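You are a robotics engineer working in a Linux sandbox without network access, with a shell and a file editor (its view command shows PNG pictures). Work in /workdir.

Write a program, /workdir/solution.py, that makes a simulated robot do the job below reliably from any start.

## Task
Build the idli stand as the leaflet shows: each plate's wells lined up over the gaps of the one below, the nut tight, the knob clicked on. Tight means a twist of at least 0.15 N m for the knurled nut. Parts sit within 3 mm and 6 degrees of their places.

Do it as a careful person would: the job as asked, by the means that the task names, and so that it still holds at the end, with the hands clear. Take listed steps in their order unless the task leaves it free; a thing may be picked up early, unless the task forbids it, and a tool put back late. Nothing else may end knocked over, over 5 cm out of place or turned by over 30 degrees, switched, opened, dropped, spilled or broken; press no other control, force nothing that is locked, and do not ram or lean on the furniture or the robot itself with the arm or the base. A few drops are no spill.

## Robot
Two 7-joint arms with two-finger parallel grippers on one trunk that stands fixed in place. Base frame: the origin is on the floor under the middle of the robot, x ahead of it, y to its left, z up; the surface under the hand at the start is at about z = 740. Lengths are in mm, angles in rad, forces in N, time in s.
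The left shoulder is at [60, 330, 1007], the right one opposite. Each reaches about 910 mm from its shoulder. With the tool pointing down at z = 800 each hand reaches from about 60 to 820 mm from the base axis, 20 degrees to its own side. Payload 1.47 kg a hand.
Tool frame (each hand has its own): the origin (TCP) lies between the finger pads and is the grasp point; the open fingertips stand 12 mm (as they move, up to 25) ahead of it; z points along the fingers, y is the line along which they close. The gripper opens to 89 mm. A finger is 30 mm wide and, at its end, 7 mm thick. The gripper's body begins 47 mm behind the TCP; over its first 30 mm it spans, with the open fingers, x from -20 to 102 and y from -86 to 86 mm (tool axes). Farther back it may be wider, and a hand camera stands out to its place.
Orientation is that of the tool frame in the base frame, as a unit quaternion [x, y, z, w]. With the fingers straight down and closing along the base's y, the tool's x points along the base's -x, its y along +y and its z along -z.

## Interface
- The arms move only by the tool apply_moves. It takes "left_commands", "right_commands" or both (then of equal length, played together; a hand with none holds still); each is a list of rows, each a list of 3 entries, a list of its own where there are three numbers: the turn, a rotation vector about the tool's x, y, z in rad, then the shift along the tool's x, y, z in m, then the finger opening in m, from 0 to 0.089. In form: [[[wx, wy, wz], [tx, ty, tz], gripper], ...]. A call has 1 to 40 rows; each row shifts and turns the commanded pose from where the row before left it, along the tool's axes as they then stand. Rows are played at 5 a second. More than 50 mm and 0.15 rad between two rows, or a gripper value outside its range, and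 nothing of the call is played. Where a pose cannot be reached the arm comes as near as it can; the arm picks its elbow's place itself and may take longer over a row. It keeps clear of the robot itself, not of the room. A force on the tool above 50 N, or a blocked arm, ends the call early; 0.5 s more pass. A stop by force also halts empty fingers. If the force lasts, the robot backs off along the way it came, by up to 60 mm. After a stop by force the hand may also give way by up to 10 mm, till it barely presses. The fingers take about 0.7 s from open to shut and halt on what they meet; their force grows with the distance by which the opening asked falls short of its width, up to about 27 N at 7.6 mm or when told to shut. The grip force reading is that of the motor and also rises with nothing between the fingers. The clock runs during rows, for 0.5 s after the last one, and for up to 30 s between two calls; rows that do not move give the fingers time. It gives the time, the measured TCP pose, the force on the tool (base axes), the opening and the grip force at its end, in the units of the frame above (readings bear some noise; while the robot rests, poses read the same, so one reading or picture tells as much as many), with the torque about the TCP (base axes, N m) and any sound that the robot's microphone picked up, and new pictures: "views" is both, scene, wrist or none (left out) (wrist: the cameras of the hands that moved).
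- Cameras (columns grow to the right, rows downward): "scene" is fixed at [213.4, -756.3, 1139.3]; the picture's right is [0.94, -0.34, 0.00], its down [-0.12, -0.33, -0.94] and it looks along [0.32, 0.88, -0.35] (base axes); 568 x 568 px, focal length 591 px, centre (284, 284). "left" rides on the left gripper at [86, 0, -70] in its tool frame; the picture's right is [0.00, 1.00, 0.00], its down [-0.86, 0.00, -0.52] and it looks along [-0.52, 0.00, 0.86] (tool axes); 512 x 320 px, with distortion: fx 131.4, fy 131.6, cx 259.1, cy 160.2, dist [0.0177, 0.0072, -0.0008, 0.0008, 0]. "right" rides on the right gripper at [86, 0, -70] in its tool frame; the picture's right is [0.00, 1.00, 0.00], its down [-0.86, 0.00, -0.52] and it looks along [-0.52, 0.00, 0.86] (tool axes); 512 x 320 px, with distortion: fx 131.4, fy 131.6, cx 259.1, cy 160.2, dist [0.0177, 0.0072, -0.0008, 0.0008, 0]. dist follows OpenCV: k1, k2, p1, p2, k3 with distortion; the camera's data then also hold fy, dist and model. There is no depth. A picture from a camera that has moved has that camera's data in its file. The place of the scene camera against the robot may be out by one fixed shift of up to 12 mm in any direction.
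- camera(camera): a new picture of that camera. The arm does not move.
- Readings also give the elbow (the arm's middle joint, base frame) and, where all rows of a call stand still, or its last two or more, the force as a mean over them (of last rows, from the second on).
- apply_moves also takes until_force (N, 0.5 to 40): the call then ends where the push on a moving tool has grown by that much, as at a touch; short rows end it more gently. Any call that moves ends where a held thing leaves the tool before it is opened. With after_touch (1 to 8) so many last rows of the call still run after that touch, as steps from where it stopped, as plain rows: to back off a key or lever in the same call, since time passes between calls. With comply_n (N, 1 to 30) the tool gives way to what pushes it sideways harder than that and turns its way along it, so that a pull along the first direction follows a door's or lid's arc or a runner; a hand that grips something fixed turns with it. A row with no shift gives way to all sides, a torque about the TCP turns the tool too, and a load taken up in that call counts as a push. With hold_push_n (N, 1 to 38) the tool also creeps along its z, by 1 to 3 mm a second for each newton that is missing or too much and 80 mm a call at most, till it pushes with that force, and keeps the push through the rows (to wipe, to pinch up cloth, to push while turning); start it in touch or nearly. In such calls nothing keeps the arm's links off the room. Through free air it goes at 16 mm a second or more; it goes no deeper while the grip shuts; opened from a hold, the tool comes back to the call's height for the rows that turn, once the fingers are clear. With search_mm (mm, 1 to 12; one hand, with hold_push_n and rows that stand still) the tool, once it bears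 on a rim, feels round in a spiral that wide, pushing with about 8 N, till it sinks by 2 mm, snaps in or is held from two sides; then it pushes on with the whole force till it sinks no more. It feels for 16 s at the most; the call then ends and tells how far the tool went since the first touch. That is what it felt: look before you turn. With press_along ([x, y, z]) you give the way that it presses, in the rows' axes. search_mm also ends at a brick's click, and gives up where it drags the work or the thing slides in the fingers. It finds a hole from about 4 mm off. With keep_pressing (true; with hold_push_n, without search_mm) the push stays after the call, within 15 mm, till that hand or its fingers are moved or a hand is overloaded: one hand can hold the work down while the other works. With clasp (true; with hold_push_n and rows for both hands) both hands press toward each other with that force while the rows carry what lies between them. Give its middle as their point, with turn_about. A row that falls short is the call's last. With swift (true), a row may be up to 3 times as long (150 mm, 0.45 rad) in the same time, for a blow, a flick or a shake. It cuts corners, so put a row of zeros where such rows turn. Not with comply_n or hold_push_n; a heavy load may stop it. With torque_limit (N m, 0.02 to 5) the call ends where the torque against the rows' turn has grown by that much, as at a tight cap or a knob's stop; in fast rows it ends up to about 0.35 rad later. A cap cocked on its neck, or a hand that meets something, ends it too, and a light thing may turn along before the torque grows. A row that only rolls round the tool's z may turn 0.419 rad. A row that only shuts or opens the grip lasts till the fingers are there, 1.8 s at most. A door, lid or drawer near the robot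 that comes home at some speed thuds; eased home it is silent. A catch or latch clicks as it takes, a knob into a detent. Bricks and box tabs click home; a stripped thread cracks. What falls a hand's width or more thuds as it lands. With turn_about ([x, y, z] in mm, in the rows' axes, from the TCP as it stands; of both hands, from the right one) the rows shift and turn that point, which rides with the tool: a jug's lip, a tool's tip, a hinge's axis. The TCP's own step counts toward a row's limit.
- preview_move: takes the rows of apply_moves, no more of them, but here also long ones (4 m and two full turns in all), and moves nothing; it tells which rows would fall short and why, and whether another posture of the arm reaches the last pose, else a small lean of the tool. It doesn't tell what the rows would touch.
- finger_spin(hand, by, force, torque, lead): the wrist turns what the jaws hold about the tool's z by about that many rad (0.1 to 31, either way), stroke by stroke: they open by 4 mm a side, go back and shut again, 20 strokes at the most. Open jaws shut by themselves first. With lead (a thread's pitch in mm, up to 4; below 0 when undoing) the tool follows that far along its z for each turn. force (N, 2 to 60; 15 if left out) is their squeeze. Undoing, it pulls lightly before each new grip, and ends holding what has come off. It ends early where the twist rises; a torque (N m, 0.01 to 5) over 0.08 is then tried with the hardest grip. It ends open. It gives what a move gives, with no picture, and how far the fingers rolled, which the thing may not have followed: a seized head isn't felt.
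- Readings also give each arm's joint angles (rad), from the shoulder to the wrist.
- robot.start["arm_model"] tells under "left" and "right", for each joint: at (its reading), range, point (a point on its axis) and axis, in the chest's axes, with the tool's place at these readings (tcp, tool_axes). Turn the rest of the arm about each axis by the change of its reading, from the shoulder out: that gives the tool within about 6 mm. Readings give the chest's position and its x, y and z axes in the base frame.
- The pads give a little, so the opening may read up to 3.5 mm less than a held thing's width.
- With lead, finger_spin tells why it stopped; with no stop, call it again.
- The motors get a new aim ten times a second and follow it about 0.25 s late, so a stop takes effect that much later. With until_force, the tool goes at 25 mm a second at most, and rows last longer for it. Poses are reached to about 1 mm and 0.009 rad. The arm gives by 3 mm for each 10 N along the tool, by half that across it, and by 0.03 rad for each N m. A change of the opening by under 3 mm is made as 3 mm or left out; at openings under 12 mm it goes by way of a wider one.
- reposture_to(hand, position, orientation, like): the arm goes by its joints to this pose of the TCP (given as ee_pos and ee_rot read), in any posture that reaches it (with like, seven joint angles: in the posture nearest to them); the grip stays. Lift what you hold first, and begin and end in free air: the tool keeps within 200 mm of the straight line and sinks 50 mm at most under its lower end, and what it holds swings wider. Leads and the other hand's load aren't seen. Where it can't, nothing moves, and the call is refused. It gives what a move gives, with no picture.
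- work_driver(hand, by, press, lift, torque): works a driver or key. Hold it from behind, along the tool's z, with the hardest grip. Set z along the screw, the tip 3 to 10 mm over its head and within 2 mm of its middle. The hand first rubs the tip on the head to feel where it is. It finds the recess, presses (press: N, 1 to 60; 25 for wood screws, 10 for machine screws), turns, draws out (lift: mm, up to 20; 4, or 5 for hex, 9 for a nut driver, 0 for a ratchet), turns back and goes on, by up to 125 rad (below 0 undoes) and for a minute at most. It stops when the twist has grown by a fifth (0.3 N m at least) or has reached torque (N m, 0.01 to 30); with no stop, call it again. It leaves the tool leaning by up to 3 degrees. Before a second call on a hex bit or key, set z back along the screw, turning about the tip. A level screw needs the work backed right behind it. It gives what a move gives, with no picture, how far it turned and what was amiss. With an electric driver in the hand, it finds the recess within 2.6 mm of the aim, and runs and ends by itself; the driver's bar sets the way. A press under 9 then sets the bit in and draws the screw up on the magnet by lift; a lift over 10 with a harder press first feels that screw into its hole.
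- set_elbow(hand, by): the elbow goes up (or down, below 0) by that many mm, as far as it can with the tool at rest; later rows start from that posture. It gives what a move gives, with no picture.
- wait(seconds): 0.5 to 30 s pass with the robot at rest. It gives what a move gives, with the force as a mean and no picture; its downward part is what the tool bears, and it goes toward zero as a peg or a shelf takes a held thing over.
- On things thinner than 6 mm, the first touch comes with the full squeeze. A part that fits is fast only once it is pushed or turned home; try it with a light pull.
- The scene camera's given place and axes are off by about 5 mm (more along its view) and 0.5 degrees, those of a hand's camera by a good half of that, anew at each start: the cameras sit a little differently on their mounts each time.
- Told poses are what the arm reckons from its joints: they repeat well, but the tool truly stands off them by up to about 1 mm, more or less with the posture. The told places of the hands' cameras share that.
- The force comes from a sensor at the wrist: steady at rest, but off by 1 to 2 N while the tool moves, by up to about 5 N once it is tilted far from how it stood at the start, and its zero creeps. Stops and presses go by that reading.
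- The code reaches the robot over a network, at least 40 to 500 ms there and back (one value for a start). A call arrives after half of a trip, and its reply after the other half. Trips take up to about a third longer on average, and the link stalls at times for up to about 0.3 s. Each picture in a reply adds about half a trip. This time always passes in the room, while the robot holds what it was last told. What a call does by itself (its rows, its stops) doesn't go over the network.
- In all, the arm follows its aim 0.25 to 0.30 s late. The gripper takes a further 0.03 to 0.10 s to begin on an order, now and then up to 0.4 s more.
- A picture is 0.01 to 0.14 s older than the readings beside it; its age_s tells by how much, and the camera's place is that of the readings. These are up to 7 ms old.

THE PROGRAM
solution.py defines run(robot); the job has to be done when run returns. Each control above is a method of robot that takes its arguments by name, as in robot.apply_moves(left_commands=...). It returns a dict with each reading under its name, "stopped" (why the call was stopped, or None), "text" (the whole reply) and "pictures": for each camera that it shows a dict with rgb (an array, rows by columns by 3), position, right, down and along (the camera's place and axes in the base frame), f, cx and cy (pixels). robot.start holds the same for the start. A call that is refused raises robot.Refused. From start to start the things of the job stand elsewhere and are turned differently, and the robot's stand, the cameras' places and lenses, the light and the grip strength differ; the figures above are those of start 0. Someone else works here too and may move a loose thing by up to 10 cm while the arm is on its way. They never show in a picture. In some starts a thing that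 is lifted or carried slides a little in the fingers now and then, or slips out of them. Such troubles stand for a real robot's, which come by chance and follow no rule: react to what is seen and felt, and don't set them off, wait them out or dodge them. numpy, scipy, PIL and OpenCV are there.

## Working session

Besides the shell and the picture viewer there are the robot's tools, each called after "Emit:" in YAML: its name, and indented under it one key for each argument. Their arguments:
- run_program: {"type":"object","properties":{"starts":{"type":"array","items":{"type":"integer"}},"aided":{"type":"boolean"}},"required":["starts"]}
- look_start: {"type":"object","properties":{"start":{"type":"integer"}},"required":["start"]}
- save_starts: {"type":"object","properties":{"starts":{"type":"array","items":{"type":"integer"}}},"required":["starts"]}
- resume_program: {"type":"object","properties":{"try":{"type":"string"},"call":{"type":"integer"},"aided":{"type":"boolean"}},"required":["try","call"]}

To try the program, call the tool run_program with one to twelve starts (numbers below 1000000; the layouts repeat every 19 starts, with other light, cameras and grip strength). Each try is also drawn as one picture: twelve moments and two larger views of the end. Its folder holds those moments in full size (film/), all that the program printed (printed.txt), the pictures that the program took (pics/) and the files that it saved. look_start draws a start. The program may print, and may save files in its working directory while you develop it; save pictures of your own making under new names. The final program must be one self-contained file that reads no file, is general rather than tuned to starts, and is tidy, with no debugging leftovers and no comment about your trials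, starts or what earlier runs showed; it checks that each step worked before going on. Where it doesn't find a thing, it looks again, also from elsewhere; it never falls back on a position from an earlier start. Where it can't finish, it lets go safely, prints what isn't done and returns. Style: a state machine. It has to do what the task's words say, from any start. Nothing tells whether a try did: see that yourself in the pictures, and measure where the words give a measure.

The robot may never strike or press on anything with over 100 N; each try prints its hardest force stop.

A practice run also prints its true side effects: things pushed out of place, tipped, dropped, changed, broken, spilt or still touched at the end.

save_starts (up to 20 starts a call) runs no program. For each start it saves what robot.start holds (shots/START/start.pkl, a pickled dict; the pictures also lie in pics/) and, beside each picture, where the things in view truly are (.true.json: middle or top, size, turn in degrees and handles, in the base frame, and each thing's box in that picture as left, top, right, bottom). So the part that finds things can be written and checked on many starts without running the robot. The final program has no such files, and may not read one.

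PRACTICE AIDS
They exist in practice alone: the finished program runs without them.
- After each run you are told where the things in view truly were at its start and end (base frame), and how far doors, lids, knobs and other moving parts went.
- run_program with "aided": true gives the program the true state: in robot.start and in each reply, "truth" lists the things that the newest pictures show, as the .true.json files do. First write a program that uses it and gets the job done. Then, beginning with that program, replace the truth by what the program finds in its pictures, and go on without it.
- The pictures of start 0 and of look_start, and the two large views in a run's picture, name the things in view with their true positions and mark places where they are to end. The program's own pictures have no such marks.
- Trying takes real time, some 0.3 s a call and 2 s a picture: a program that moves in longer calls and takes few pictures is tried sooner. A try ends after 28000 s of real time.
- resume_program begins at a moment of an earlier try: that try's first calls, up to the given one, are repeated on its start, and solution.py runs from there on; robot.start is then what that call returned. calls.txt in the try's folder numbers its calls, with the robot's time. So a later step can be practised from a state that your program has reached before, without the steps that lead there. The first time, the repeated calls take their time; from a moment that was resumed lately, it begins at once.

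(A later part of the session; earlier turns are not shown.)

```bash
cd /workdir/dev; cat m5_job.py
```

```text
# --------------------------------------------------------------------------------------- job

# Where each hand looks down from: x, y from the table's middle to its own side, turn of its facing, lean.
TABLE_MIDDLE_Y = 85.0
STATIONS = (((550, 190, 25, -15), (550, 390, 35, -20), (400, 300, 35, -25)),
            ((480, 110, 30, -20), (640, 330, 25, -15), (450, 470, 35, -25), (330, 220, 35, -25)),
            ((600, 250, 25, -10), (560, 500, 35, -15), (400, 130, 30, -25), (330, 400, 35, -25)))

# Where the rod is felt for, along the hand's facing and across it; the camera is least sure along it.
PROBES = sorted(((along, across) for along in np.arange(-4, 5) * 1.3 for across in (-1.3, 0, 1.3)
                 if abs(along) < 3 or not across), key=lambda probe: np.hypot(probe[0], 1.6 * probe[1]))

THREAD_PITCH = 1.25
TIGHT = 0.22                # N m; the nut is turned till the wrist feels this, well over what is asked
SURE = 0.42                 # the least share of an outline that a picture must show
MOST_TROUBLES = 8           # for one part


class State(Enum):
    SURVEY = auto()
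    CHOOSE = auto()
    APPROACH = auto()
    GRASP = auto()
    CARRY = auto()
    THREAD = auto()
    SEAT = auto()
    REGRIP = auto()
    CLICK = auto()
    RELEASE = auto()
    SCREW = auto()
    TIGHTEN = auto()
    SET_DOWN = auto()
    RECOVER = auto()
    FINISH = auto()


class Job:
    """The state machine.  Each state is a method that does one step, checks it and names the next state."""

    def __init__(self, robot):
        self.robot, self.world = robot, World()
        self.arms = [Arm(robot, side) for side in SIDES]
        self.planner = Planner(self.world, self.arms)
        self.pick = self.hold = self.seat_pose = None
        self.on_rod = False         # whether the part in the hand may be on the rod
        self.surveys = self.troubles = self.misses = 0

    def run(self):
        state = State.SURVEY
        while state is not State.FINISH:
            try:
                state = getattr(self, state.name.lower())()
            except (Trouble, self.robot.Refused) as trouble:
                print(f"{state.name.lower()}: {trouble}")
                self.troubles += 1
                state = State.RECOVER if self.troubles < MOST_TROUBLES else State.FINISH
        self.finish()

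    @property
    def kind(self):
        return self.pick.part.kind

    @property
    def held(self):
        """The pose of the part in the hand."""
        return self.arm.pose @ self.hold

    def load(self, arm):
        """Balls round what an arm holds, in its tool's axes."""
        if arm is not self.arm or self.hold is None:
            return np.zeros((0, 4))
        points = apply(self.hold, ring(self.kind.radius - 10, (self.kind.length - self.kind.hang) / 2, 14))
        return np.column_stack([points, np.full(len(points), 18 if self.kind is KNOB else 12)])

    # ---- moves that several states share

    def rise(self, arm):
        """Takes a hand out from among the things, up to travelling height."""
        if arm.aim[2, 3] < ROD_TOP + 50 and not len(self.load(arm)):
            arm.move(arm.aim @ shift(0, 0, -40), stride=12)
        stand = self.world.stand
        if stand is not None and np.linalg.norm((arm.aim - stand)[:2, 3]) < 110 and arm.aim[2, 3] < ROD_TOP + 75:
            arm.move(moved(arm.aim, (ROD_TOP + 80 - arm.aim[2, 3]) * UP))
        if arm.aim[2, 3] < ROD_TOP + 75:
            arm.move(entry_above(arm.aim, arm.model.shoulder))

    def travel(self, arm, q):
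        self.rise(arm)
        for route in self.planner.routes(arm, q, self.load(arm)):
            try:
                for posture in route:
                    arm.reposture(posture)
                return
            except self.robot.Refused:
                continue
        raise Trouble(f"the {arm.side} arm finds no free way")

    def park(self, arm):
        if not arm.parked:
            out = SIDES[arm.side]
            postures = arm.model.postures(shift(380, out * 480, 1050) @ hand_pose(out * 30 * DEG, 0), 3)
            self.travel(arm, min(postures, key=lambda q: arm.model.strain(q) + 0.1 * np.abs(q - arm.joints).max()))
            arm.parked = True

    def take_turn(self, arm, q):
        """Parks the other arm and brings this one to a posture."""
        for other in self.arms:
            if other is not arm:
                self.park(other)
        self.arm = arm
        self.travel(arm, q)

    def check_hold(self, view):
        """Makes sure that the part is still in the fingers, and learns how it lies there."""
        if not self.arm.holds(self.kind):
            raise Trouble(f"the {self.kind.name} has left the fingers")
        pose, _ = measure_held(self.kind, view.tool @ self.hold, view)
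        self.hold = np.linalg.inv(view.tool) @ pose

    def tool_for(self, position, yaw=None):
        """The tool's pose that holds the part level at a position."""
        frame = levelled(self.arm.aim @ self.hold)
        if yaw is not None:
            frame = turn("z", wrap(yaw - yaw_of(frame), WELL_PITCH)) @ frame
        return placed(frame, position) @ np.linalg.inv(self.hold)

    def wanted_yaw(self):
        """For a plate, the yaw that puts its wells over the gaps of the one below."""
        return yaw_of(self.world.stand) + WELL_PITCH / 2 if self.kind is PLATE and self.world.stack else None

    def feel_down(self, z, force, stride):
        """Lowers the held part's origin toward a height; tells whether something stopped it."""
        drop = self.held[2, 3] - z
        touched = drop > 0 and self.arm.feel(moved(self.arm.aim, -drop * UP), force, stride)
        if not self.arm.holds(self.kind):
            raise Trouble(f"the {self.kind.name} has left the fingers")
        return touched

    # ---- states

    def survey(self):
        """Looks over the table with both hands, from other places each time."""
        views = []
        for arm in self.arms:
            own = [arm.view()] if self.surveys == 0 and arm.reply is self.robot.start else []
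            for x, y, facing, lean in STATIONS[self.surveys % len(STATIONS)]:
                out = SIDES[arm.side]
                position = np.array([x, TABLE_MIDDLE_Y + out * y, TRAVEL_Z])
                tool = hand_pose(bearing(position - arm.model.shoulder) + out * facing * DEG, lean * DEG)
                postures = arm.model.postures(placed(tool, position), 4)
                if postures:
                    self.take_turn(arm, min(postures, key=lambda q: np.abs(q - arm.joints).max()))
                    own.append(arm.look())
            if arm.mount is MOUNT:
                arm.mount = calibrate(own)
            for view in own:
                view.pose = view.tool @ arm.mount
            views += own
        self.surveys += 1
        self.world.update(views)
        if self.world.stand is None or self.world.leaflet is None and self.surveys < len(STATIONS):
            raise Trouble("the stand or the leaflet is not to be seen")
        return State.CHOOSE

    def choose(self):
        """Settles on the next part, the arm and the grasp."""
        stack = self.world.stack
        if NUT in stack and not self.world.nut_tight:
            return State.SCREW
        if len(stack) == len(STEPS):
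            return State.FINISH
        pick = self.planner.choose(STEPS[len(stack)], self.arm)
        if pick is None:
            raise Trouble(f"no {STEPS[len(stack)].name} is in sight and in reach")
        self.pick = pick
        return State.APPROACH

    def approach(self):
        """Comes down over the part and measures it in three pictures."""
        pick = self.pick
        arm, part = pick.arm, pick.part
        self.take_turn(arm, pick.entry)
        arm.gap = part.kind.width + PLAY
        first, second, _ = looks_before(pick.grasp, pick.skew)
        part.blocked.append(facing_of(pick.grasp))
        views = [arm.look(entry_above(first, arm.model.shoulder), first), arm.look(second)]
        for last in (False, True):
            pose, shown = measure_part(part, views)
            if shown.mean() < SURE or shown[-1] < min(SURE, shown[0] - 0.15):
                part.blocked.pop()
                part.doubt += 0.3
                raise Trouble(f"the {part.kind.name} is not where it was seen")
            frame = pick.grasp @ pick.hold
            if part.kind is PLATE:
                frame = pose @ turn("z", np.rint(bearing(pose[:3, :3].T @ frame[:3, 0]) / WELL_PITCH) * WELL_PITCH)
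            else:
                axis = pose[:3, 2] * (np.sign(pose[:3, 2] @ frame[:3, 2]) if part.kind in (SPACER, NUT) else 1)
                frame = swing(frame[:3, 2], axis) @ frame
                frame = placed(frame, Part(part.kind, pose).middle - axis * part.kind.length / 2)
            part.pose, part.measured = pose, True
            grasp = frame @ np.linalg.inv(pick.hold)
            distance, angle = apart(grasp, pick.grasp)
            part.blocked.pop()
            if distance > 20 or angle > 12 * DEG or self.planner.grasp_cost(part, grasp, pick.skew) > pick.cost + 0.5:
                self.misses += 1
                if self.misses > 3:
                    part.blocked.append(facing_of(grasp))
                    raise Trouble(f"the {part.kind.name} lies awkwardly")
                return State.CHOOSE
            part.blocked.append(facing_of(grasp))
            pick.grasp = grasp
            if not last:
                views.append(arm.look(looks_before(grasp, pick.skew)[2]))
        return State.GRASP

    def grasp(self):
        """Feels its way down, shuts the fingers and lifts the part."""
        arm, part, grasp = self.arm, self.pick.part, self.pick.grasp
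        frame = grasp @ self.pick.hold
        if arm.feel(moved(grasp, 6 * UP), 4, 3.5) or arm.feel(grasp, 3, 1.5):
            if arm.pose[2, 3] > grasp[2, 3] + 3:
                raise Trouble(f"something is in the way of the {part.kind.name}")
            arm.move(moved(arm.aim, UP))
        arm.grip(0)
        if not arm.holds(part.kind):
            raise Trouble(f"the fingers missed the {part.kind.name}")
        seen = np.linalg.inv(arm.pose) @ frame
        squared = swing(seen[:3, 2], unit(seen[:3, 2] * [1, 0, 1])) @ seen
        self.hold = placed(squared, seen[:3, 3] * [1, 0, 1])
        part.blocked.pop()
        self.world.parts.remove(part)
        if part.kind.hang and tilt_of(part.pose) < 2.5 * DEG:
            self.world.spots.append(np.append(part.middle[:2], part.lowest))
        arm.move(moved(arm.aim, 10 * UP), stride=4)
        self.check_hold(arm.look(moved(arm.aim, 45 * UP), stride=15))
        self.misses = 0
        return State.CARRY if self.pick.goal.on_rod else State.SET_DOWN

    def bring_over(self, goal):
        """Carries the part to the start of its way down to a goal; gives that way."""
        arm = self.arm
        self.rise(arm)
        placings = self.planner.placings(arm, self.pick.part, self.pick.grasp @ self.hold, self.hold, goal, {})
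        if not placings:
            raise Trouble(f"the {self.kind.name} cannot be brought to its place as it is held")
        _, q, tool = min(placings, key=lambda placing: placing[0] + 0.08 * np.abs(placing[1] - arm.joints).max())
        self.travel(arm, q)
        return goal.way_down(tool, arm.model.shoulder)

    def carry(self):
        """Brings the part over the stand, and measures the rod and the hold in two pictures."""
        arm, world = self.arm, self.world
        way = self.bring_over(self.planner.rod_goal(self.kind))
        views = [arm.look(pose) for pose in way[1:3]]
        self.check_hold(views[-1])
        for view in views:
            outline = [ring(self.kind.radius + 1.5, z, 24) for z in (-self.kind.hang * (self.kind is HOOD), self.kind.length)]
            view.hide(apply(view.tool @ self.hold, np.vstack(outline + [ring(self.kind.radius - 12, -self.kind.hang, 24)])))
        stand, shown = world.measure_stand(world.stand, views, 3)
        if shown < SURE:
            raise Trouble("the stand is not where it was seen")
        world.stand = stand
        return State.THREAD

    def thread(self):
        """Feels for the rod's tip with the bore, by light touches."""
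        arm = self.arm
        ahead, side = heading(facing_of(arm.aim)), sideways(arm.aim)
        seen = self.world.stand[:3, 3] + ROD_TOP * UP
        untried, tried = [(arm.rod_offset + along) * ahead + across * side for along, across in PROBES], []
        arm.move(self.tool_for(seen + max(self.held[2, 3] - ROD_TOP, 20) * UP, self.wanted_yaw()))
        while untried and len(tried) < (len(PROBES) if self.misses else 9):
            offset = untried.pop(0)
            if any(np.linalg.norm(offset - old) < 0.6 for old in tried):
                continue
            tried.append(offset)
            self.seat_pose = self.tool_for(seen + offset + (self.world.rest_z(self.kind) - ROD_TOP) * UP, self.wanted_yaw())
            self.on_rod = True
            above = arm.home_in(moved(self.seat_pose, (ROD_TOP + 4 - self.world.rest_z(self.kind)) * UP))
            free = arm.read("wrist_force")
            touched = arm.feel(moved(above, -11 * UP), 2.2, 0.6)
            if not arm.holds(self.kind):
                raise Trouble(f"the {self.kind.name} has left the fingers")
            if not touched or self.held[2, 3] < ROD_TOP - 5:
                arm.rod_offset = np.clip((arm.rod_offset + offset @ ahead) / 2, -1.8, 0.8)
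                return State.SEAT
            push = (arm.read("wrist_force") - free) * [1, 1, 0]
            if np.linalg.norm(push) > 0.6:
                untried.insert(0, (self.held[:3, 3] - seen) * [1, 1, 0] + 1.1 * unit(push))
            arm.move(moved(arm.aim, 5 * UP), stride=3)
        self.on_rod, self.misses = False, self.misses + 1
        arm.move(moved(arm.aim, 15 * UP))
        if self.misses > 1:
            raise Trouble(f"the {self.kind.name} does not find the rod")
        return State.CARRY

    def seat(self):
        """Lowers the part along the rod till it rests, and checks its height and its turn."""
        arm, rest = self.arm, self.world.rest_z(self.kind)
        for _ in range(8):
            free = arm.read("wrist_force")
            stages = ((max(ROD_TOP - 36, rest + 6), 1.5), (rest + 6, 4.0), (rest - 5, 0.8))
            touched = any(self.feel_down(z, 3.5, stride) for z, stride in stages)
            push = (arm.read("wrist_force") - free) * [1, 1, 0]
            self.check_hold(arm.look())
            wanted = self.wanted_yaw()
            turned = wanted is not None and abs(wrap(wanted - yaw_of(self.held), WELL_PITCH)) > 2.5 * DEG
            if touched and abs(self.held[2, 3] - rest) < 2.8 and not turned:
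                self.seat_pose = arm.aim
                return State.CLICK if self.kind is KNOB else State.RELEASE
            arm.move(self.tool_for(self.held[:3, 3] + 3 * UP + 0.7 * unit(push) * (np.linalg.norm(push) > 0.6), wanted), stride=2)
        raise Trouble(f"the {self.kind.name} does not go down to its seat")

    def regrip(self):
        """Takes hold of a part that should lie on the rod."""
        arm = self.arm
        arm.grip(self.kind.width + PLAY)
        arm.move(moved(self.seat_pose, max(arm.aim[2, 3] - self.seat_pose[2, 3], 8) * UP), stride=10)
        arm.feel(self.seat_pose, 3, 3)
        arm.grip(0)
        if not arm.holds(self.kind):
            self.on_rod = False
            raise Trouble(f"the {self.kind.name} is not on the rod")
        self.hold = self.pick.hold
        if self.kind is PLATE:
            self.hold = np.linalg.inv(arm.pose) @ best_yaw(self.held, [arm.look()])
        arm.move(moved(arm.aim, 3 * UP), stride=2)
        return State.SEAT

    def click(self):
        """Presses the knob home; where it is not heard to snap, tries it with a light pull."""
        arm = self.arm
        for force in (18, 26):
            rest = arm.aim
            arm.feel(moved(rest, -force / 2 * UP), force, 0.8)
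            heard = "snap" in str(arm.reply.get("heard"))
            arm.aim = arm.pose
            if heard or arm.feel(moved(rest, 5 * UP), 4 + max(arm.read("wrist_force")[2], 0), 0.6):
                return State.RELEASE
            self.feel_down(KNOB_REST_Z - 3, 3, 0.8)
        raise Trouble("the knob does not click on")

    def release(self):
        """Lets go, backs off and checks the stack in a picture."""
        arm, world, wanted = self.arm, self.world, self.wanted_yaw()
        guess = turn("z", yaw_of(self.held) if self.kind is PLATE else yaw_of(world.stand))
        guess[:2, 3] = self.held[:2, 3]
        arm.grip(self.kind.width + PLAY)
        self.hold, self.on_rod, world.stand = None, False, guess
        world.stack.append(self.kind)
        view = arm.look(arm.aim @ shift(0, 0, -12), arm.aim @ shift(0, 0, -60), stride=12)
        stand, shown = world.measure_stand(guess, [view], 1.5)
        if self.kind is PLATE and shown > SURE:
            if wanted is not None and abs(wrap(yaw_of(stand) - wanted, WELL_PITCH)) > 4 * DEG:
                world.stack.pop()
                world.stand, self.on_rod = placed(turn("z", wanted - WELL_PITCH / 2), guess[:3, 3]), True
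                raise Trouble("the plate has turned out of line")
            world.stand = placed(stand, guess[:3, 3])
        self.troubles = self.misses = 0
        if shown < SURE - 0.1:
            raise Trouble("the stack does not look as it should")
        return State.CHOOSE

    def screw(self):
        """Takes the nut from straight above and runs it down the thread."""
        world = self.world
        reach = finger_reach(NUT.width)
        options = []
        for arm in self.arms:
            for facing in FACINGS:
                tool = placed(hand_pose(facing, 0), world.stand[:3, 3] + (THREAD_START_Z + 3 + reach) * UP)
                path = [moved(tool, 70 * UP), tool]
                cost = crowding(self.planner.room(path, NUT.width + PLAY, []), 20) + 0.1 * (arm is not self.arm)
                options += [(cost + extra + 0.05 * abs(q[6]), arm, q, tool) for extra, q in self.planner.postures(arm, path)]
        if not options:
            raise Trouble("no arm reaches the nut from above")
        _, arm, q, tool = min(options, key=lambda option: option[0])
        self.take_turn(arm, q)
        arm.gap = NUT.width + PLAY
        stand, shown = world.measure_stand(world.stand, [arm.look(), arm.look(moved(tool, 35 * UP))], 3)
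        if shown < SURE - 0.1:
            raise Trouble("the stand is not where it was seen")
        tool, world.stand = moved(tool, stand[:3, 3] - world.stand[:3, 3]), stand
        if arm.feel(arm.home_in(moved(tool, 16 * UP)) @ shift(0, 0, 16), 4, 2.5):
            raise Trouble("something is in the way of the nut")
        for _ in range(5):
            arm.spin(by=15, force=15, torque=0.18, lead=THREAD_PITCH)
            if arm.reply["stopped"] or arm.pose[2, 3] - reach < world.seat_z - NUT.length + 0.5:
                return State.TIGHTEN
        raise Trouble("the nut does not come down")

    def tighten(self):
        """Turns the nut tight, pressing down so that the stand does not turn with it."""
        arm, world = self.arm, self.world
        height = world.seat_z - NUT.length + 3 + finger_reach(NUT.width)
        for _ in range(5):
            start = placed(arm.aim, np.append(arm.aim[:2, 3], height))
            arm.move(start @ turn("z", np.clip(-0.6 - arm.model.roll * arm.joints[6], -1.5, 1.5)))
            arm.grip(0)
            if not arm.holds(NUT):
                raise Trouble("the fingers missed the nut")
            slack = arm.read("moment")[2]
            arm.play([arm.aim @ turn("z", 0.04 * k) for k in range(1, 26)], hold_push_n=12, torque_limit=0.45)
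            twist_felt = abs(arm.read("moment")[2] - slack)
            arm.aim = arm.pose
            arm.grip(NUT.width + PLAY)
            if twist_felt > TIGHT:
                world.nut_tight, self.troubles = True, 0
                return State.CHOOSE
        raise Trouble("the nut does not get tight")

    def set_down(self):
        """Puts the part in the hand on a free spot, from where it can be taken better."""
        arm, part, world = self.arm, self.pick.part, self.world
        goals = [self.pick.goal] if not self.pick.goal.on_rod else self.planner.spot_goals(part)
        goals.append(Goal(part.kind, np.append(part.middle[:2], part.lowest), FACINGS, False))
        frame = self.pick.grasp @ self.hold
        way = self.bring_over(next((goal for goal in goals
                                    if self.planner.placings(arm, part, frame, self.hold, goal, {})), goals[-1]))
        arm.move(*way[1:-1], stride=20)
        arm.feel(moved(way[-1], -12 * UP), 2.5, 1.5)
        world.parts.append(Part(part.kind, self.held))
        self.hold = None
        arm.grip(part.kind.width + PLAY)
        return State.SURVEY if self.pick.goal.on_rod or not self.pick.goal.yaws.size else State.CHOOSE

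    def recover(self):
        """After a trouble: finds a part on the rod again, or frees the hand and looks anew."""
        arm = self.arm
        arm.aim, self.misses = arm.pose, 0
        holding = self.hold is not None and arm.holds(self.kind)
        if self.on_rod and not holding:
            return State.REGRIP
        if holding:
            if self.on_rod:
                arm.move(moved(arm.aim, max(ROD_TOP + 20 - self.held[2, 3], 0) * UP), stride=4)
                self.on_rod = False
            self.pick.goal.on_rod = True
            return State.SET_DOWN
        self.hold = None
        if arm.gap == 0:
            arm.grip(max(arm.opening, SPACER.width) + PLAY)
        return State.SURVEY

    def finish(self):
        """Lets go, takes the hands away and tells what is not done."""
        holding = self.hold is not None and self.arm.holds(self.kind)
        for step in ([self.set_down] if holding and not self.on_rod else []) + [self.let_go] + [
                lambda arm=arm: self.park(arm) for arm in sorted(self.arms, key=lambda arm: arm is not self.arm)]:
            try:
                step()
            except (Trouble, self.robot.Refused) as trouble:
                print(f"finish: {trouble}")
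        missing = [f"{kind.name} (step {n})" for n, kind in enumerate(STEPS, 1) if n > len(self.world.stack)]
        if NUT in self.world.stack and not self.world.nut_tight:
            missing.insert(0, "tightening the nut")
        print("Not done: " + ", ".join(missing) if missing else "The idli stand is built.")

    def let_go(self):
        self.hold = None
        if self.arm.gap == 0:
            self.arm.grip(min(self.arm.opening + PLAY, 89))
```

```bash
cd /workdir/dev; cat m3_view.py m3_fit.py m3_shape.py m3_find.py
```

```text
# ---------------------------------------------------------------------------------- pictures

MOUNT = shift(86, 0, -69.5) @ turn("y", -31.15 * DEG) @ turn("z", np.pi / 2)

# Edges of the open gripper as its camera sees them: two ends in the tool's axes, for the side y > 0.
GRIPPER_EDGES = np.array([
    [(-14.6, 44.4, 6.0), (-14.6, 44.4, -20.0)],
    [(10.0, 44.5, 12.1), (-10.0, 44.5, 12.1)],
    [(14.9, 51.5, -2.0), (14.9, 51.5, 9.0)],
    [(14.4, 46.8, 11.9), (14.4, 49.0, 11.9)],
    [(7.3, 67.4, -35.9), (7.6, 74.1, -43.1)],
    [(24.2, 1.3, -45.6), (23.9, 18.0, -45.5)]])


def gripper_solids(opening):
    """The corners of convex pieces that hold the gripper."""
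    side, tip = opening / 2, finger_reach(opening)
    finger = [(x, y, z) for x in (-16, 16) for y, z in
              ((side - 1, tip + 1), (side + 8, tip + 1), (side - 1, tip - 42), (side + 11, tip - 42))]
    link = [(x, y, z) for x in (-16, 20) for y, z in
            ((side, tip - 40), (side + 28, tip - 44), (side + 34, tip - 70), (50, -85), (10, -70))]
    body = [(x, y, z) for x in (0, 26) for y, z in ((0, -45), (45, -45), (45, -75), (0, -75))]
    return [np.multiply(corners, (1, sign, 1)) for corners in (finger, link, body) for sign in (1, -1)]


class View:
    """One picture of a hand camera, and where it was taken from."""

    def __init__(self, picture, tool, mount, opening):
        self.tool, self.pose = tool, tool @ mount
        self.rgb = cv2.GaussianBlur(picture["rgb"].astype(np.float32), (0, 0), 0.6)
        self.focal = np.array([picture["f"], picture["fy"]])
        self.centre = np.array([picture["cx"], picture["cy"]])
        self.distortion = picture["dist"]
        self.open = np.ones(self.rgb.shape[:2], np.float32)
        for corners in gripper_solids(opening):
            self.hide(apply(tool, corners))

    @property
    def eye(self):
        return self.pose[:3, 3]

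    def project(self, points):
        local = (points - self.eye) @ self.pose[:3, :3]
        x, y = np.moveaxis(np.clip(local[..., :2] / np.maximum(local[..., 2:], 1e-3), -4, 4), -1, 0)
        k1, k2, p1, p2, k3 = self.distortion
        r2 = x * x + y * y
        gain = 1 + r2 * (k1 + r2 * (k2 + r2 * k3))
        return self.centre + self.focal * np.stack([x * gain + 2 * p1 * x * y + p2 * (r2 + 2 * x * x),
                                                    y * gain + 2 * p2 * x * y + p1 * (r2 + 2 * y * y)], -1)

    def hide(self, corners):
        """Marks the pixels that a convex solid covers as of no use."""
        ahead = corners[(corners - self.eye) @ self.pose[:3, 2] > 1]
        if len(ahead) > 2:
            pixels = np.round(self.project(ahead).clip(-2000, 2000)).astype(np.int32)
            cv2.fillConvexPoly(self.open, cv2.convexHull(pixels), 0)


def sample(image, pixels):
    """The values of an image at a grid of pixels; zero outside it."""
    return cv2.remap(image, pixels.astype(np.float32), None, cv2.INTER_LINEAR, borderMode=cv2.BORDER_CONSTANT)


# ------------------------------------------------------------------------- fitting outlines

OPPONENT = np.array([[0.33, 0.33, 0.33], [0.9, -0.9, 0.0], [0.0, -0.7, 0.7]], np.float32).T
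PIXEL_STEP = 0.5


class Edges:
    """The edges that a picture shows across an outline, within some pixels of it."""

    def __init__(self, view, pose, outline, reach):
        points, tangents = outline(apply(np.linalg.inv(pose), [view.eye])[0])
        pixels = view.project(apply(pose, points))
        along = unit(view.project(apply(pose, points + 0.1 * tangents)) - pixels)
        normal = along[:, ::-1] * [1, -1]
        self.offsets = np.arange(-reach, reach + 0.01, PIXEL_STEP)
        line = pixels[:, None] + np.arange(-reach - 1, reach + 1.01, PIXEL_STEP)[:, None] * normal[:, None]
        colour = sum(sample(view.rgb, line + step * along[:, None]) for step in (-0.8, 0, 0.8)) / 3
        slope = np.linalg.norm((colour[:, 2:] - colour[:, :-2]) @ OPPONENT, axis=2)
        slope /= colour.mean((1, 2))[:, None] + 25
        before, here, after = slope[:, :-2], slope[:, 1:-1], slope[:, 2:]
        in_sight = ndimage.minimum_filter1d(sample(view.open, line), 5)[:, 2:-2] > 0.99
        peaks = in_sight & (here > before) & (here >= after)
        seen = in_sight[:, len(self.offsets) // 2]
        moves = np.array([view.project(apply(pose @ twist(step), points)) - pixels for step in 1e-3 * np.eye(6)])
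        self.strength = (peaks * here ** 2 / (here ** 2 + 0.05 ** 2))[seen]
        self.weight = (peaks * np.sqrt(here))[seen]
        self.places = (self.offsets + PIXEL_STEP * (after - before) / np.maximum(4 * here - 2 * before - 2 * after, 1e-6))[seen]
        self.jacobian = 1e3 * (moves * normal).sum(2).T[seen]
        self.pixels, self.normal = pixels[seen], normal[seen]

    def nearest(self, tolerance):
        """For each point of the outline, the offset of its edge and how far that can be trusted."""
        closeness = np.exp(-0.5 * np.clip(self.places / tolerance, -9, 9) ** 2)
        best = np.arange(len(closeness)), (closeness * self.strength * self.weight).argmax(1)
        trust = (closeness * self.strength)[best]
        return self.places[best] * (trust > 0), trust


def support(outline, pose, views, tolerance=1.0):
    """For each view, the share of an outline that lies on edges."""
    edges = [Edges(view, pose, outline, 3) for view in views]
    return np.array([e.nearest(tolerance)[1].sum() / (len(e.jacobian) + 3) for e in edges])


def likeliest_step(edges, spread):
    """The change of pose that puts an outline on the most edges, by narrowing random draws."""
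    table = ndimage.gaussian_filter1d(np.vstack([e.strength for e in edges]), 0.9 / PIXEL_STEP, mode="constant")
    table = np.pad(table, ((0, 0), (1, 1)))
    jacobian = np.vstack([e.jacobian for e in edges]) / PIXEL_STEP
    dice, rows = np.random.default_rng(0), np.arange(len(table))
    best = np.zeros((1, 6))
    for scale in (1, 0.4, 0.2, 0.1):
        steps = np.vstack([best, best[dice.integers(len(best), size=1500)] + scale * spread * dice.normal(size=(1500, 6))])
        columns = np.clip(np.rint(steps @ jacobian.T).astype(int) + table.shape[1] // 2, 0, table.shape[1] - 1)
        score = table[rows, columns].mean(1) - 0.0008 * ((steps / np.maximum(spread, 1e-9)) ** 2).sum(1)
        best = steps[np.argsort(-score)[:40]]
    return best[0]


def fit(outline, pose, views, spread):
    """The pose near a guess at which an outline lies on edges, and for each view the share that does.

    spread tells how far the guess may be out along and about its own axes."""
    spread, total = np.asarray(spread, float), np.zeros(6)
    for scale, reach in ((1, 14), (0.35, 6)):
        edges = [Edges(view, pose, outline, reach) for view in views]
        if sum(len(e.jacobian) for e in edges) < 10:
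            return pose, np.zeros(len(views))
        step = likeliest_step(edges, scale * spread)
        pose, total = pose @ twist(step), total + step
    for tolerance in (1.2, 1.0, 0.8, 0.8):
        edges = [Edges(view, pose, outline, 3) for view in views]
        offset, trust = map(np.concatenate, zip(*[e.nearest(tolerance) for e in edges]))
        jacobian = np.vstack([e.jacobian for e in edges]) * spread
        weighted = jacobian.T * trust / 0.7 ** 2
        step = spread * np.linalg.solve(weighted @ jacobian + np.eye(6), weighted @ offset - total / np.maximum(spread, 1e-9))
        pose, total = pose @ twist(step), total + step
    return pose, support(outline, pose, views)


def segments(ends, spacing):
    """Points along straight edges, and their directions."""
    pieces = [np.linspace(a, b, int(np.linalg.norm(b - a) / spacing) + 2) for a, b in ends]
    return np.vstack(pieces), np.vstack([np.tile(unit(p[-1] - p[0]), (len(p), 1)) for p in pieces])


def calibrate(views):
    """A camera's true seat on the gripper, from the edges of the open fingers in its pictures."""
    views = [copy(view) for view in views]
    for view in views:
        view.pose, view.open = MOUNT, np.pad(np.ones_like(view.open)[2:-2, 2:-2], 2)
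    edges = segments(apply(np.linalg.inv(MOUNT), np.vstack([GRIPPER_EDGES, GRIPPER_EDGES * [1, -1, 1]])), 1.0)
    seen_at, _ = fit(lambda eye: edges, MOUNT, views, [1.8, 1.8, 3.6, 0.004, 0.004, 0.004])
    return MOUNT @ np.linalg.inv(seen_at) @ MOUNT


# ------------------------------------------------------------------------------------- parts

@dataclass(frozen=True)
class Shape:
    """A solid round the z axis, as far as it makes edges in a picture."""
    cylinders: tuple = ()       # (radius, bottom, top)
    circles: tuple = ()         # (distance from the axis, direction, z, radius) of holes and wells
    beads: tuple = ()           # (radius, z, half the thickness) of rolled rims

    def __add__(self, other):
        return Shape(self.cylinders + other.cylinders, self.circles + other.circles, self.beads + other.beads)

    def raised(self, height):
        return Shape(tuple((radius, bottom + height, top + height) for radius, bottom, top in self.cylinders),
                     tuple((far, way, z + height, radius) for far, way, z, radius in self.circles),
                     tuple((radius, z + height, half) for radius, z, half in self.beads))

    def hides(self, points, eye):
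        rays = eye - points
        nearest = -(points[:, :2] * rays[:, :2]).sum(1) / np.maximum((rays[:, :2] ** 2).sum(1), 1e-9)
        hidden = np.zeros(len(points), bool)
        for radius, bottom, top in self.cylinders:
            faces = np.array([[bottom + 0.1], [top - 0.1]])
            enter, leave = np.sort(np.clip((faces - points[:, 2]) / (rays[:, 2] + 1e-9), 0, 1), 0)
            passing = points + np.clip(nearest, enter, leave)[:, None] * rays
            hidden |= (leave > enter) & (np.hypot(passing[:, 0], passing[:, 1]) < radius - 0.05)
        return hidden

    def __call__(self, eye):
        """Points of the edges that an eye sees, and their directions."""
        spacing = max(np.linalg.norm(eye) / 100, 1.0)

        def circle(radius, z):
            points = ring(radius, z, int(np.clip(5 * radius / spacing, 8, 120)))
            return points, unit(np.cross(UP, points))

        pieces = []
        for radius, bottom, top in self.cylinders:
            pieces += [circle(radius, z) for z in ((top,) if top - bottom < 1 else (bottom, top))]
            if top - bottom > 4:
                spread = np.arccos(radius / max(np.hypot(*eye[:2]), radius))
                sides = turn("z", np.arctan2(eye[1], eye[0]) + np.array([spread, -spread]))
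                pieces.append(segments(apply(sides, [(radius, 0, bottom + 1.5), (radius, 0, top - 1.5)]), spacing))
        for distance, direction, z, radius in self.circles:
            points, tangents = circle(radius, z)
            pieces.append((points + distance * heading(direction), tangents))
        for radius, z, half in self.beads:
            points, tangents = circle(radius, z)
            pieces.append((points + half * np.sign(eye[2] - z) * unit(np.cross(tangents, eye - points)), tangents))
        points, tangents = map(np.vstack, zip(*pieces))
        seen = ~self.hides(points, eye)
        return points[seen], tangents[seen]


@dataclass(frozen=True)
class Kind:
    """The measures of one sort of part."""
    name: str
    radius: float       # of its widest outline
    width: float        # where the fingers take it
    length: float       # of the bore
    hang: float         # how far it reaches below the bore
    grip_z: float       # where the fingertips end
    shape: Shape


WELL_PITCH = 120 * DEG
WELLS = Shape(circles=tuple((40.3, k * WELL_PITCH, 1.25, 25.5) for k in range(3)))
STEAM_HOLES = Shape(circles=tuple((far, (k + 0.5) * WELL_PITCH + aside * DEG, 1.25, 2.4) for k in range(3)
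                                  for far, aside in ((41.8, 0), (55.3, 8.3), (55.3, -8.3))))
PLAIN_PLATE = Shape(((10.1, 1.25, 11.0),), ((0, 0, 11.0, 4.4),), ((69.8, 0.9, 1.0),))
FOOT = Shape(((FOOT_RADIUS, TABLE_Z + 3.5, TABLE_Z + 4), (10.0, BOSS_Z - 10, BOSS_Z)))

PLATE = Kind("plate", 71.0, 20.0, 11.0, 9.0, 3.0, PLAIN_PLATE + WELLS + STEAM_HOLES)
HOOD = Kind("hood", 71.0, 20.0, 11.0, 9.0, 4.0, Shape(((70.6, -8.5, -8.0), (10.2, 2.0, 10.7)), ((0, 0, 10.7, 4.2),)))
SPACER = Kind("spacer", 10.0, 20.0, 13.0, 0.0, 2.0, Shape(((9.85, 0.2, 12.8),), ((0, 0, 12.8, 4.4), (0, 0, 0.2, 4.4))))
NUT = Kind("nut", 14.0, 28.0, 12.0, 0.0, 2.5, Shape(((13.8, 0.3, 11.7),), ((0, 0, 11.7, 3.9), (0, 0, 0.3, 3.9))))
KNOB = Kind("knob", 17.0, 34.0, 31.0, 0.0, 15.0, Shape(((9.3, 0.0, 17.0), (16.5, 17.0, 28.5))))
STEPS = (PLATE, SPACER) * 5 + (HOOD, NUT, KNOB)
THREAD_START_Z = ROD_TOP - 20           # where the nut rests before it is turned
KNOB_REST_Z = ROD_TOP - 10.6            # where the knob rests before it is pressed


@dataclass(eq=False)
class Part:
    kind: Kind
    pose: np.ndarray
    measured: bool = False                          # from close by
    doubt: float = 0.0                              # that it is what it seemed from above
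    blocked: list = field(default_factory=list)     # facings in which taking it failed

    @property
    def middle(self):
        return apply(self.pose, [[0, 0, self.kind.length / 2]])[0]

    @property
    def lowest(self):
        rims = [ring(40, -self.kind.hang, 16)] if self.kind.hang else [
            ring(radius, z, 16) for radius, *ends in self.kind.shape.cylinders for z in ends]
        return apply(self.pose, np.vstack(rims))[:, 2].min()

    def pillars(self):
        """Upright cylinders (x, y, radius, top) that hold the part."""
        kind, (x, y, z), slope = self.kind, self.middle, np.sin(tilt_of(self.pose))
        if kind.hang:
            return [(x, y, kind.radius + 1, z + kind.radius * slope), (x, y, 12, z + kind.length / 2 + 2)]
        return [(x, y, kind.radius + 1 + 2 * slope, z + kind.length / 2 + 1 + 5 * slope)]


# ---------------------------------------------------------------------------- finding things

CELL = 2.5
MAP_X, MAP_Y = np.arange(200, 970, CELL), np.arange(-500, 760, CELL)


class Ground:
    """Maps of what lies at one height, fused from pictures taken from above.

    Colours are judged against the table's own green, which takes out each camera's cast."""

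    def __init__(self, views, z):
        self.points = np.stack(np.meshgrid(MAP_X, MAP_Y, [z], indexing="ij"), -1)[:, :, 0]
        total, weights = 0.0, 1e-6
        for view in views:
            pixels = view.project(self.points)
            seen = sample(view.open, pixels) > 0.99
            if seen.sum() < 1000:
                continue
            red, green, blue = np.moveaxis(np.log(sample(view.rgb, pixels) + 12), -1, 0)
            tints = np.stack([red - green, blue - green, (red + green + blue) / 3], -1)
            shown = tints[seen]
            table = np.median(shown[shown[:, 0] <= np.percentile(shown[:, 0], 20)], 0)
            red, blue, light = np.moveaxis(tints - table, -1, 0)
            grey = 0.6 * red + 0.8 * blue
            layers = np.clip([(grey - 0.03) / 0.07 * (red < 0.4), (-grey - 0.1) / 0.15, (-light - 0.3) / 0.4,
                              (red - blue - 0.3) / 0.1 * (np.abs(grey) < 0.14), (red - 0.38) / 0.1 * (grey > 0)], 0, 1)
            rays = np.moveaxis(self.points - view.eye, -1, 0)
            weight = seen * (300 / np.linalg.norm(rays, axis=0)) ** 6
            total, weights = total + weight * np.vstack([layers, rays / rays[2]]), weights + weight
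        self.seen = np.pad((weights > 1e-3)[3:-3, 3:-3], 3).astype(np.float32)
        self.steel, self.brass, self.dark, wood, self.cloth, *self.sight = (total / weights).astype(np.float32)
        self.floor = np.where(self.mean(wood, 0, 8) > 0.45, BOARD_Z, TABLE_Z)

    def mean(self, layer, inner, outer, share=0.6):
        """A layer's mean over a ring round each cell; it fades where less than a share of that was seen."""
        cells = np.arange(-int(outer / CELL), int(outer / CELL) + 1)
        distance = CELL * np.hypot(cells[:, None], cells)
        kernel = ((distance >= inner) & (distance <= outer)).astype(np.float32)
        return (cv2.filter2D(layer * self.seen, -1, kernel)
                / np.maximum(cv2.filter2D(self.seen, -1, kernel), share * kernel.sum()))

    def blobs(self, score, least, apart):
        """The places where a score peaks, the best first."""
        score, found = cv2.GaussianBlur(score, (0, 0), 0.8), []
        while score.max() > least:
            found.append(self.points[np.unravel_index(score.argmax(), score.shape)])
            score[np.linalg.norm(self.points - found[-1], axis=-1) < apart] = 0
        return found

    def discs(self, radius):
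        return self.blobs(self.mean(self.steel, radius - 10, radius) - self.mean(self.steel, radius, radius + 10)
                          - (1 - self.mean(self.steel, 0, radius - 10)), 0.4, radius)

    def at(self, layer, points):
        cells = (np.asarray(points)[..., :2] - [MAP_X[0], MAP_Y[0]]) / CELL
        return ndimage.map_coordinates(layer, np.moveaxis(cells, -1, 0), order=0, mode="nearest")

    def standing(self, kind, place):
        """A small part that shows at a place of the map, upright on the table or on a board."""
        floor = np.median(self.at(self.floor, place + ring(kind.radius + 10, 0, 15)))
        sight = np.array([self.at(layer, [place])[0] for layer in self.sight])
        middle = place + sight * (floor + 0.65 * kind.length - place[2])
        return Part(kind, shift(*middle[:2], floor))


def find_leaflet(views):
    """The frame at the middle of the leaflet's lower edge, x to its back; None if not seen."""
    ground, best = Ground(views, TABLE_Z + 3), (0.7, None)
    along = np.arange(-LEAFLET_WIDTH / 2, LEAFLET_WIDTH / 2, 2 * CELL)
    for yaw in np.arange(-20, 21) * DEG:
        kernel = np.zeros((101, 191), np.float32)
        for back, sign in ((6, 1), (12, 1), (-6, -1), (-12, -1)):
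            cells = np.rint((back * heading(yaw) + along[:, None] * heading(yaw + np.pi / 2)) / CELL).astype(int)
            kernel[cells[:, 0] + 50, cells[:, 1] + 95] += sign / (2 * len(along))
        score = cv2.filter2D(ground.steel, -1, kernel, borderType=cv2.BORDER_REPLICATE)
        if score.max() > best[0]:
            best = score.max(), shift(*ground.points[np.unravel_index(score.argmax(), score.shape)]) @ turn("z", yaw)
    return best[1]


def near_views(views, point):
    """The three views that show a point best."""
    def worth(view):
        pixels = view.project(point + ring(25, 0, 8))
        return sample(view.open, pixels[None]).mean() / np.linalg.norm(view.eye - point) ** 2
    return sorted(views, key=worth)[-3:]


def best_yaw(pose, views, height=0.0):
    """A plate's frame, turned so that its wells lie on the most edges."""
    outline = (WELLS + STEAM_HOLES).raised(height)
    return max(pose @ turn("z", np.arange(0, WELL_PITCH, 4 * DEG)),
               key=lambda turned: support(outline, turned, views, 1.5).mean())


def measure_disc(place, views):
    """The plate or the hood at a place."""
    views = near_views(views, place)
    rim, _ = fit(PLAIN_PLATE, shift(*place), views, [3, 3, 2, 0.07, 0.07, 0])
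    plate, _ = fit(PLATE.shape, best_yaw(rim, views), views, [2, 2, 1, 0.03, 0.03, 0.04])
    if support(WELLS, plate, views).max() > 0.45:
        return Part(PLATE, plate)
    return Part(HOOD, fit(HOOD.shape, shift(*place), views, [3, 3, 2, 0.05, 0.05, 0])[0])


def find_parts(ground, views, wanted):
    """The loose parts in pictures from above."""
    parts = [measure_disc(place, views) for place in ground.discs(PLATE.radius)]
    spacers = ground.mean(ground.brass, 0, 8) - ground.mean(ground.brass, 15, 22)
    parts += [ground.standing(SPACER, place) for place in ground.blobs(spacers, 0.15, 18)]
    steel = ground.steel.copy()
    for part in parts:
        steel[np.linalg.norm((ground.points - part.middle)[..., :2], axis=-1) < part.kind.radius + 4] = 0
    bare = ground.mean(1 - np.maximum(steel, 2 * ground.cloth), 24, 32, 0.9)
    score = ground.mean(steel, 0, 12) - 2.5 * (1 - bare)
    places = ground.blobs(score, 0.35, 32)[:5] if KNOB in wanted else []
    darkness = [ground.at(ground.dark, place + ring(7, 0, 12)).mean() for place in places]
    black = np.clip(sum(darkness[:2]) / 2, 0.12, 0.45) if NUT in wanted else -1
    for place, dark in zip(places, darkness):
        parts.append(ground.standing(KNOB if dark > black else NUT, place))
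        parts[-1].doubt = 2 * max(0.0, 0.7 - ground.at(score, [place])[0])
    return parts


def about_middle(kind, rotation):
    return shift(0, 0, kind.length / 2) @ rotation @ shift(0, 0, -kind.length / 2)


def measure_part(part, views):
    """A part's pose from close pictures, and the share of its outline that each of them shows."""
    kind = part.kind
    if kind.hang:
        pose, _ = fit(kind.shape, part.pose, views, [3, 3, 4, 0.05, 0.05, 0.03 * (kind is PLATE)])
        return fit(kind.shape, pose, views, [1.5, 1.5, 2, 0.03, 0.03, 0.02 * (kind is PLATE)])
    if part.measured:
        return fit(kind.shape, part.pose, views, [2, 2, 2, *[0.05 * (tilt_of(part.pose) > 0)] * 2, 0])
    upright, _ = fit(kind.shape, levelled(part.pose), views, [5, 5, 4, 0, 0, 0])
    fits = [fit(kind.shape, upright, views, [2, 2, 2, 0, 0, 0])]
    for tilt, count in ((16, 6), (40, 8), (65, 10), (90, 12)):
        for way in np.arange(count) * 2 * np.pi / count:
            tipped = upright @ about_middle(kind, turn("z", way) @ turn("y", tilt * DEG))
            fits.append(fit(kind.shape, tipped, views, [2, 2, 2, 0.12, 0.12, 0]))
    pose, shown = max(fits, key=lambda found: found[1].mean())
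    return (pose, shown) if tilt_of(pose) > 8 * DEG and shown.mean() > fits[0][1].mean() + 0.03 else fits[0]


def measure_held(kind, expected, view):
    """Where a part lies in the fingers: where it is expected, unless the picture speaks against that."""
    twist_spread = 0.05 * (kind is PLATE)
    steady = fit(kind.shape, expected, [view], [0, 0, 0.7, 0, 0, twist_spread])
    closing = expected[:3, :3].T @ view.tool[:3, 1]
    sideways = 3.0 if kind is PLATE else 0.3
    slid = max((fit(kind.shape, expected @ about_middle(kind, twist(np.r_[0, 0, 0, angle * DEG * closing])), [view],
                    [3, sideways, 3, 0.02 * sideways, 0.08, twist_spread]) for angle in (-24, -12, 0, 12, 24)),
               key=lambda found: found[1][0])
    return slid if slid[1][0] > steady[1][0] + 0.15 else steady
```

```bash
cd /workdir/dev; cat d_log.py d_run.py m6_run.py t_lib.py mont.py; cat t_lay.py; ls ../runs | tail -5
```

```text
import pickle, time
class Spy:
    """dev only: logs replies"""
    def __init__(self, robot):
        self._r=robot; self.start=robot.start; self.Refused=robot.Refused; self.log=[]; self.tag='start'; self.n=0; self.truth=robot.start.get('truth'); self.extra={}; self.out=open('trace.txt','w')
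        self.note('start',{},robot.start)
    def say(self,s): self.out.write(s+'\n'); self.out.flush()
    def note(self,name,kw,r):
        e={k:v for k,v in r.items() if k not in('pictures','truth')}
        e.update(call=self.n,name=name,tag=self.tag,kw={k:(v if 'commands' not in k else len(v)) for k,v in kw.items()},extra=dict(self.extra))
        if r.get('pictures'):
            e['truth']=r.get('truth')
            e['pictures']={c:{**p,'rgb':cv2.imencode('.png',p['rgb'],[cv2.IMWRITE_PNG_COMPRESSION,1])[1]} for c,p in r['pictures'].items()}
        if r.get('truth'): self.truth=r['truth']
        self.log.append(e)
    def __getattr__(self,name):
        f=getattr(self._r,name)
        def g(**kw):
            self.n+=1; r=f(**kw); self.note(name,kw,r); return r
        return g
    def save(self): pickle.dump(self.log,open('log.pkl','wb'))

def _wrap_all():
    import functools
    g=globals()
    for st in State:
        name=st.name.lower(); f=getattr(Job,name)
        def w(self,f=f,name=name):
            r=self.robot; r.tag=name; r.job=self; r.extra=dict(step=len(self.world.stack),kind=self.pick.part.kind.name if self.pick else None)
            t0=time.process_time(); out=f(self); a=self.arm; x=''
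            if name=='choose' and out is State.APPROACH: p=self.pick; x='%s %s %s cost %.2f %s'%(p.part.kind.name,p.arm.side,p.part.middle,p.cost,'' if p.goal.on_rod else 'STAGE')
            if name=='survey': x=str(self.world.stand[:2,3])+' '+' '.join('%s(%.0f,%.0f)'%(p.kind.name[0],*p.middle[:2]) for p in self.world.parts)
            if name in('grasp',): x='open %.1f'%a.opening
            if name in('thread','seat','click'): x='%s %s'%(self.held[:3,3],a.reply.get('heard') or '')
            if name in('screw','tighten'): x='%s %s'%(a.pose[:3,3],a.reply['stopped'])
            r.say('[%d t%.0f c%d cpu%.0f] %s %s'%(len(self.world.stack),a.reply['clock'],r.n,time.process_time()-t0,name,x)); return out
        setattr(Job,name,w)
    def rec(name,f,fmt):
        def w(*a):
            out=f(*a); SPY.say('     %s %s'%(name,fmt(a,out))); SPY.log[-1].setdefault('fits',[]).append((name,a[0].pose.copy() if name=='part' else a[1].copy(),out)); return out
        return w
    g['measure_part']=rec('part',measure_part,lambda a,o:'%s tilt %.0f %s'%(o[0][:3,3],tilt_of(o[0])/DEG,(o[1]*100).round()))
    g['measure_held']=rec('held',measure_held,lambda a,o:'%s %.1f deg %s'%((np.linalg.inv(a[1])@o[0])[:3,3],apart(a[1],o[0])[1]/DEG,(o[1]*100).round()))
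    World.measure_stand=rec('stand',World.measure_stand,lambda a,o:'%s yaw %.1f %.0f'%(o[0][:2,3],yaw_of(o[0])/DEG,o[1]*100))
    feel=Arm.feel
    def f2(self,goal,force,stride):
        f0=self.read('wrist_force'); out=feel(self,goal,force,stride); j=SPY.job
        if SPY.tag in('thread','seat','click') or out: SPY.say('     feel %s %s dF %s'%(out,(j.held if j.hold is not None else self.pose)[:3,3],self.read('wrist_force')-f0))
        return out
    Arm.feel=f2
def run(robot):
    global SPY
    np.set_printoptions(precision=1,suppress=True,linewidth=190)
    SPY=robot=Spy(robot); _wrap_all(); job=Job(robot)
    globals()['print']=lambda s:(SPY.say('!! '+s),__import__('builtins').print(s[:90],'@',len(job.world.stack)))
    try: job.run()
    except Exception:
        import traceback; print(traceback.format_exc()[-90:]); SPY.say(traceback.format_exc())
    SPY.log[0]['mounts']={a.side:a.mount for a in job.arms}; robot.save()


def run(robot):
    Job(robot).run()
import sys,glob,pickle,time,os
from mont import mont
for f in ('m0_head','m1_arm','m3_view','m3_fit','m3_shape','m3_find','m2_hand','m4_plan','m5_job'):
    if os.path.exists(f+'.py'): exec(compile(open(f+'.py').read(),f+'.py','exec'))
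np.set_printoptions(precision=2,suppress=True,linewidth=190)
KN={'idli plate':PLATE,'brass spacer':SPACER,'drip hood':HOOD,'knurled nut':NUT,'black lifting knob':KNOB}
def tpose(t):
    k=KN[t['name']]; h=k.length+k.hang
    return shift(*t['centre'])@turn('z',(t['yaw']-30)*DEG)@shift(0,0,k.hang-h/2)
def loadrun(run,start=None):
    return pickle.load(open(glob.glob(f'/workdir/runs/{run:03d}_start{"*" if start is None else start}/log.pkl')[0],'rb'))
def starts(run): return sorted(int(p.split('start')[-1]) for p in glob.glob(f'/workdir/runs/{run:03d}_start*') if os.path.exists(p+'/log.pkl'))
def mkview(e,c,mount):
    p=dict(e['pictures'][c]); p['rgb']=cv2.imdecode(p['rgb'],1)
    C=np.eye(4); C[:3,:3]=Rotation.from_matrix(np.transpose([p[a] for a in ('right','down','along')])).as_matrix()
    v=View(p,placed(C@np.linalg.inv(MOUNT),e[c+'_ee_pos']),mount,e[c+'_opening']); v.e=e; v.side=c; v.raw=p['rgb']; return v
def calib(L,c):
    vs=[mkview(e,c,MOUNT) for e in L if c in e.get('pictures',{}) and e.get(c+'_opening',0)>88][:4]
    for v in vs: v.pose=MOUNT; v.open[2:-2,2:-2]=1
    o=segments(apply(np.linalg.inv(MOUNT),np.vstack([GRIPPER_EDGES,GRIPPER_EDGES*[1,-1,1]])),1.0)
    d,s=fit(lambda e:o,MOUNT,vs,[1.8,1.8,3.6,.004,.004,.004]); return MOUNT@np.linalg.inv(d)@MOUNT
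def allviews(L,mounts=None):
    M=mounts or {c:calib(L,c) for c in SIDES}
    return [mkview(e,c,M[c]) for e in L for c in e.get('pictures',{}) if c!='scene' and c+'_ee_pos' in e]
def alltruth(L):
    out={}
    for e in L:
        for t in e.get('truth') or []: out[(t['name'],tuple(np.round(np.array(t['centre'])/15)))]=t
    return list(out.values())
def zoom(v,pts,centre,half,k,gamma=0.7):
    c=np.round(v.project(np.array([centre],float))[0]).astype(int)
    im=cv2.getRectSubPix(v.raw,(2*half,2*half),(float(c[0])-0.5,float(c[1])-0.5)); im=(255*(im/255.)**gamma).astype(np.uint8)
    im=cv2.resize(im,None,fx=k,fy=k,interpolation=cv2.INTER_CUBIC)
    for p in (v.project(pts) if len(pts) else []):
        q=np.round((p-c+half+0.5)*k-0.5).astype(int)
        if (q>=0).all() and (q<2*half*k).all(): im[q[1],q[0]]=(255,0,0)
    return im
import sys, pickle, numpy as np, cv2
def mont(ims, cols, out, scale=1.0, labels=None):
    ims=[cv2.resize(i,None,fx=scale,fy=scale,interpolation=cv2.INTER_CUBIC) if scale!=1 else i.copy() for i in ims]
    h=max(i.shape[0] for i in ims); w=max(i.shape[1] for i in ims)
    rows=-(-len(ims)//cols)
    W=np.zeros((rows*h,cols*w,3),np.uint8)
    for k,i in enumerate(ims):
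        if i.ndim==2: i=np.dstack([i]*3)
        i=np.ascontiguousarray(i)
        if labels: cv2.putText(i,str(labels[k]),(3,14),0,0.45,(255,255,0),1,cv2.LINE_AA)
        W[k//cols*h:k//cols*h+i.shape[0],k%cols*w:k%cols*w+i.shape[1]]=i
    cv2.imwrite(out,W[...,::-1])
import json,glob,numpy as np
for s in range(19):
    T={}
    for st in (s,s+19):
        for f in glob.glob(f'../shots/{st}/pics/*.true.json'):
            for t in json.load(open(f))['things']: T.setdefault((t['name'],tuple(np.round(np.array(t['centre'][:2])/40))),t) if st==s else None
    ab={'idli plate':'P','brass spacer':'s','drip hood':'H','knurled nut':'N','black lifting knob':'K','idli stand foot':'F'}
    print(s,' '.join(f"{ab[t['name']]}({t['centre'][0]:.0f},{t['centre'][1]:.0f},{t['centre'][2]-740:.0f}{'/%d'%t['tilt'] if t['tilt'] else ''})" for t in sorted(T.values(),key=lambda t:t['name']) if t['name'] in ab))
015_start36
015_start37
016_start57
016_start66
016_start73
```

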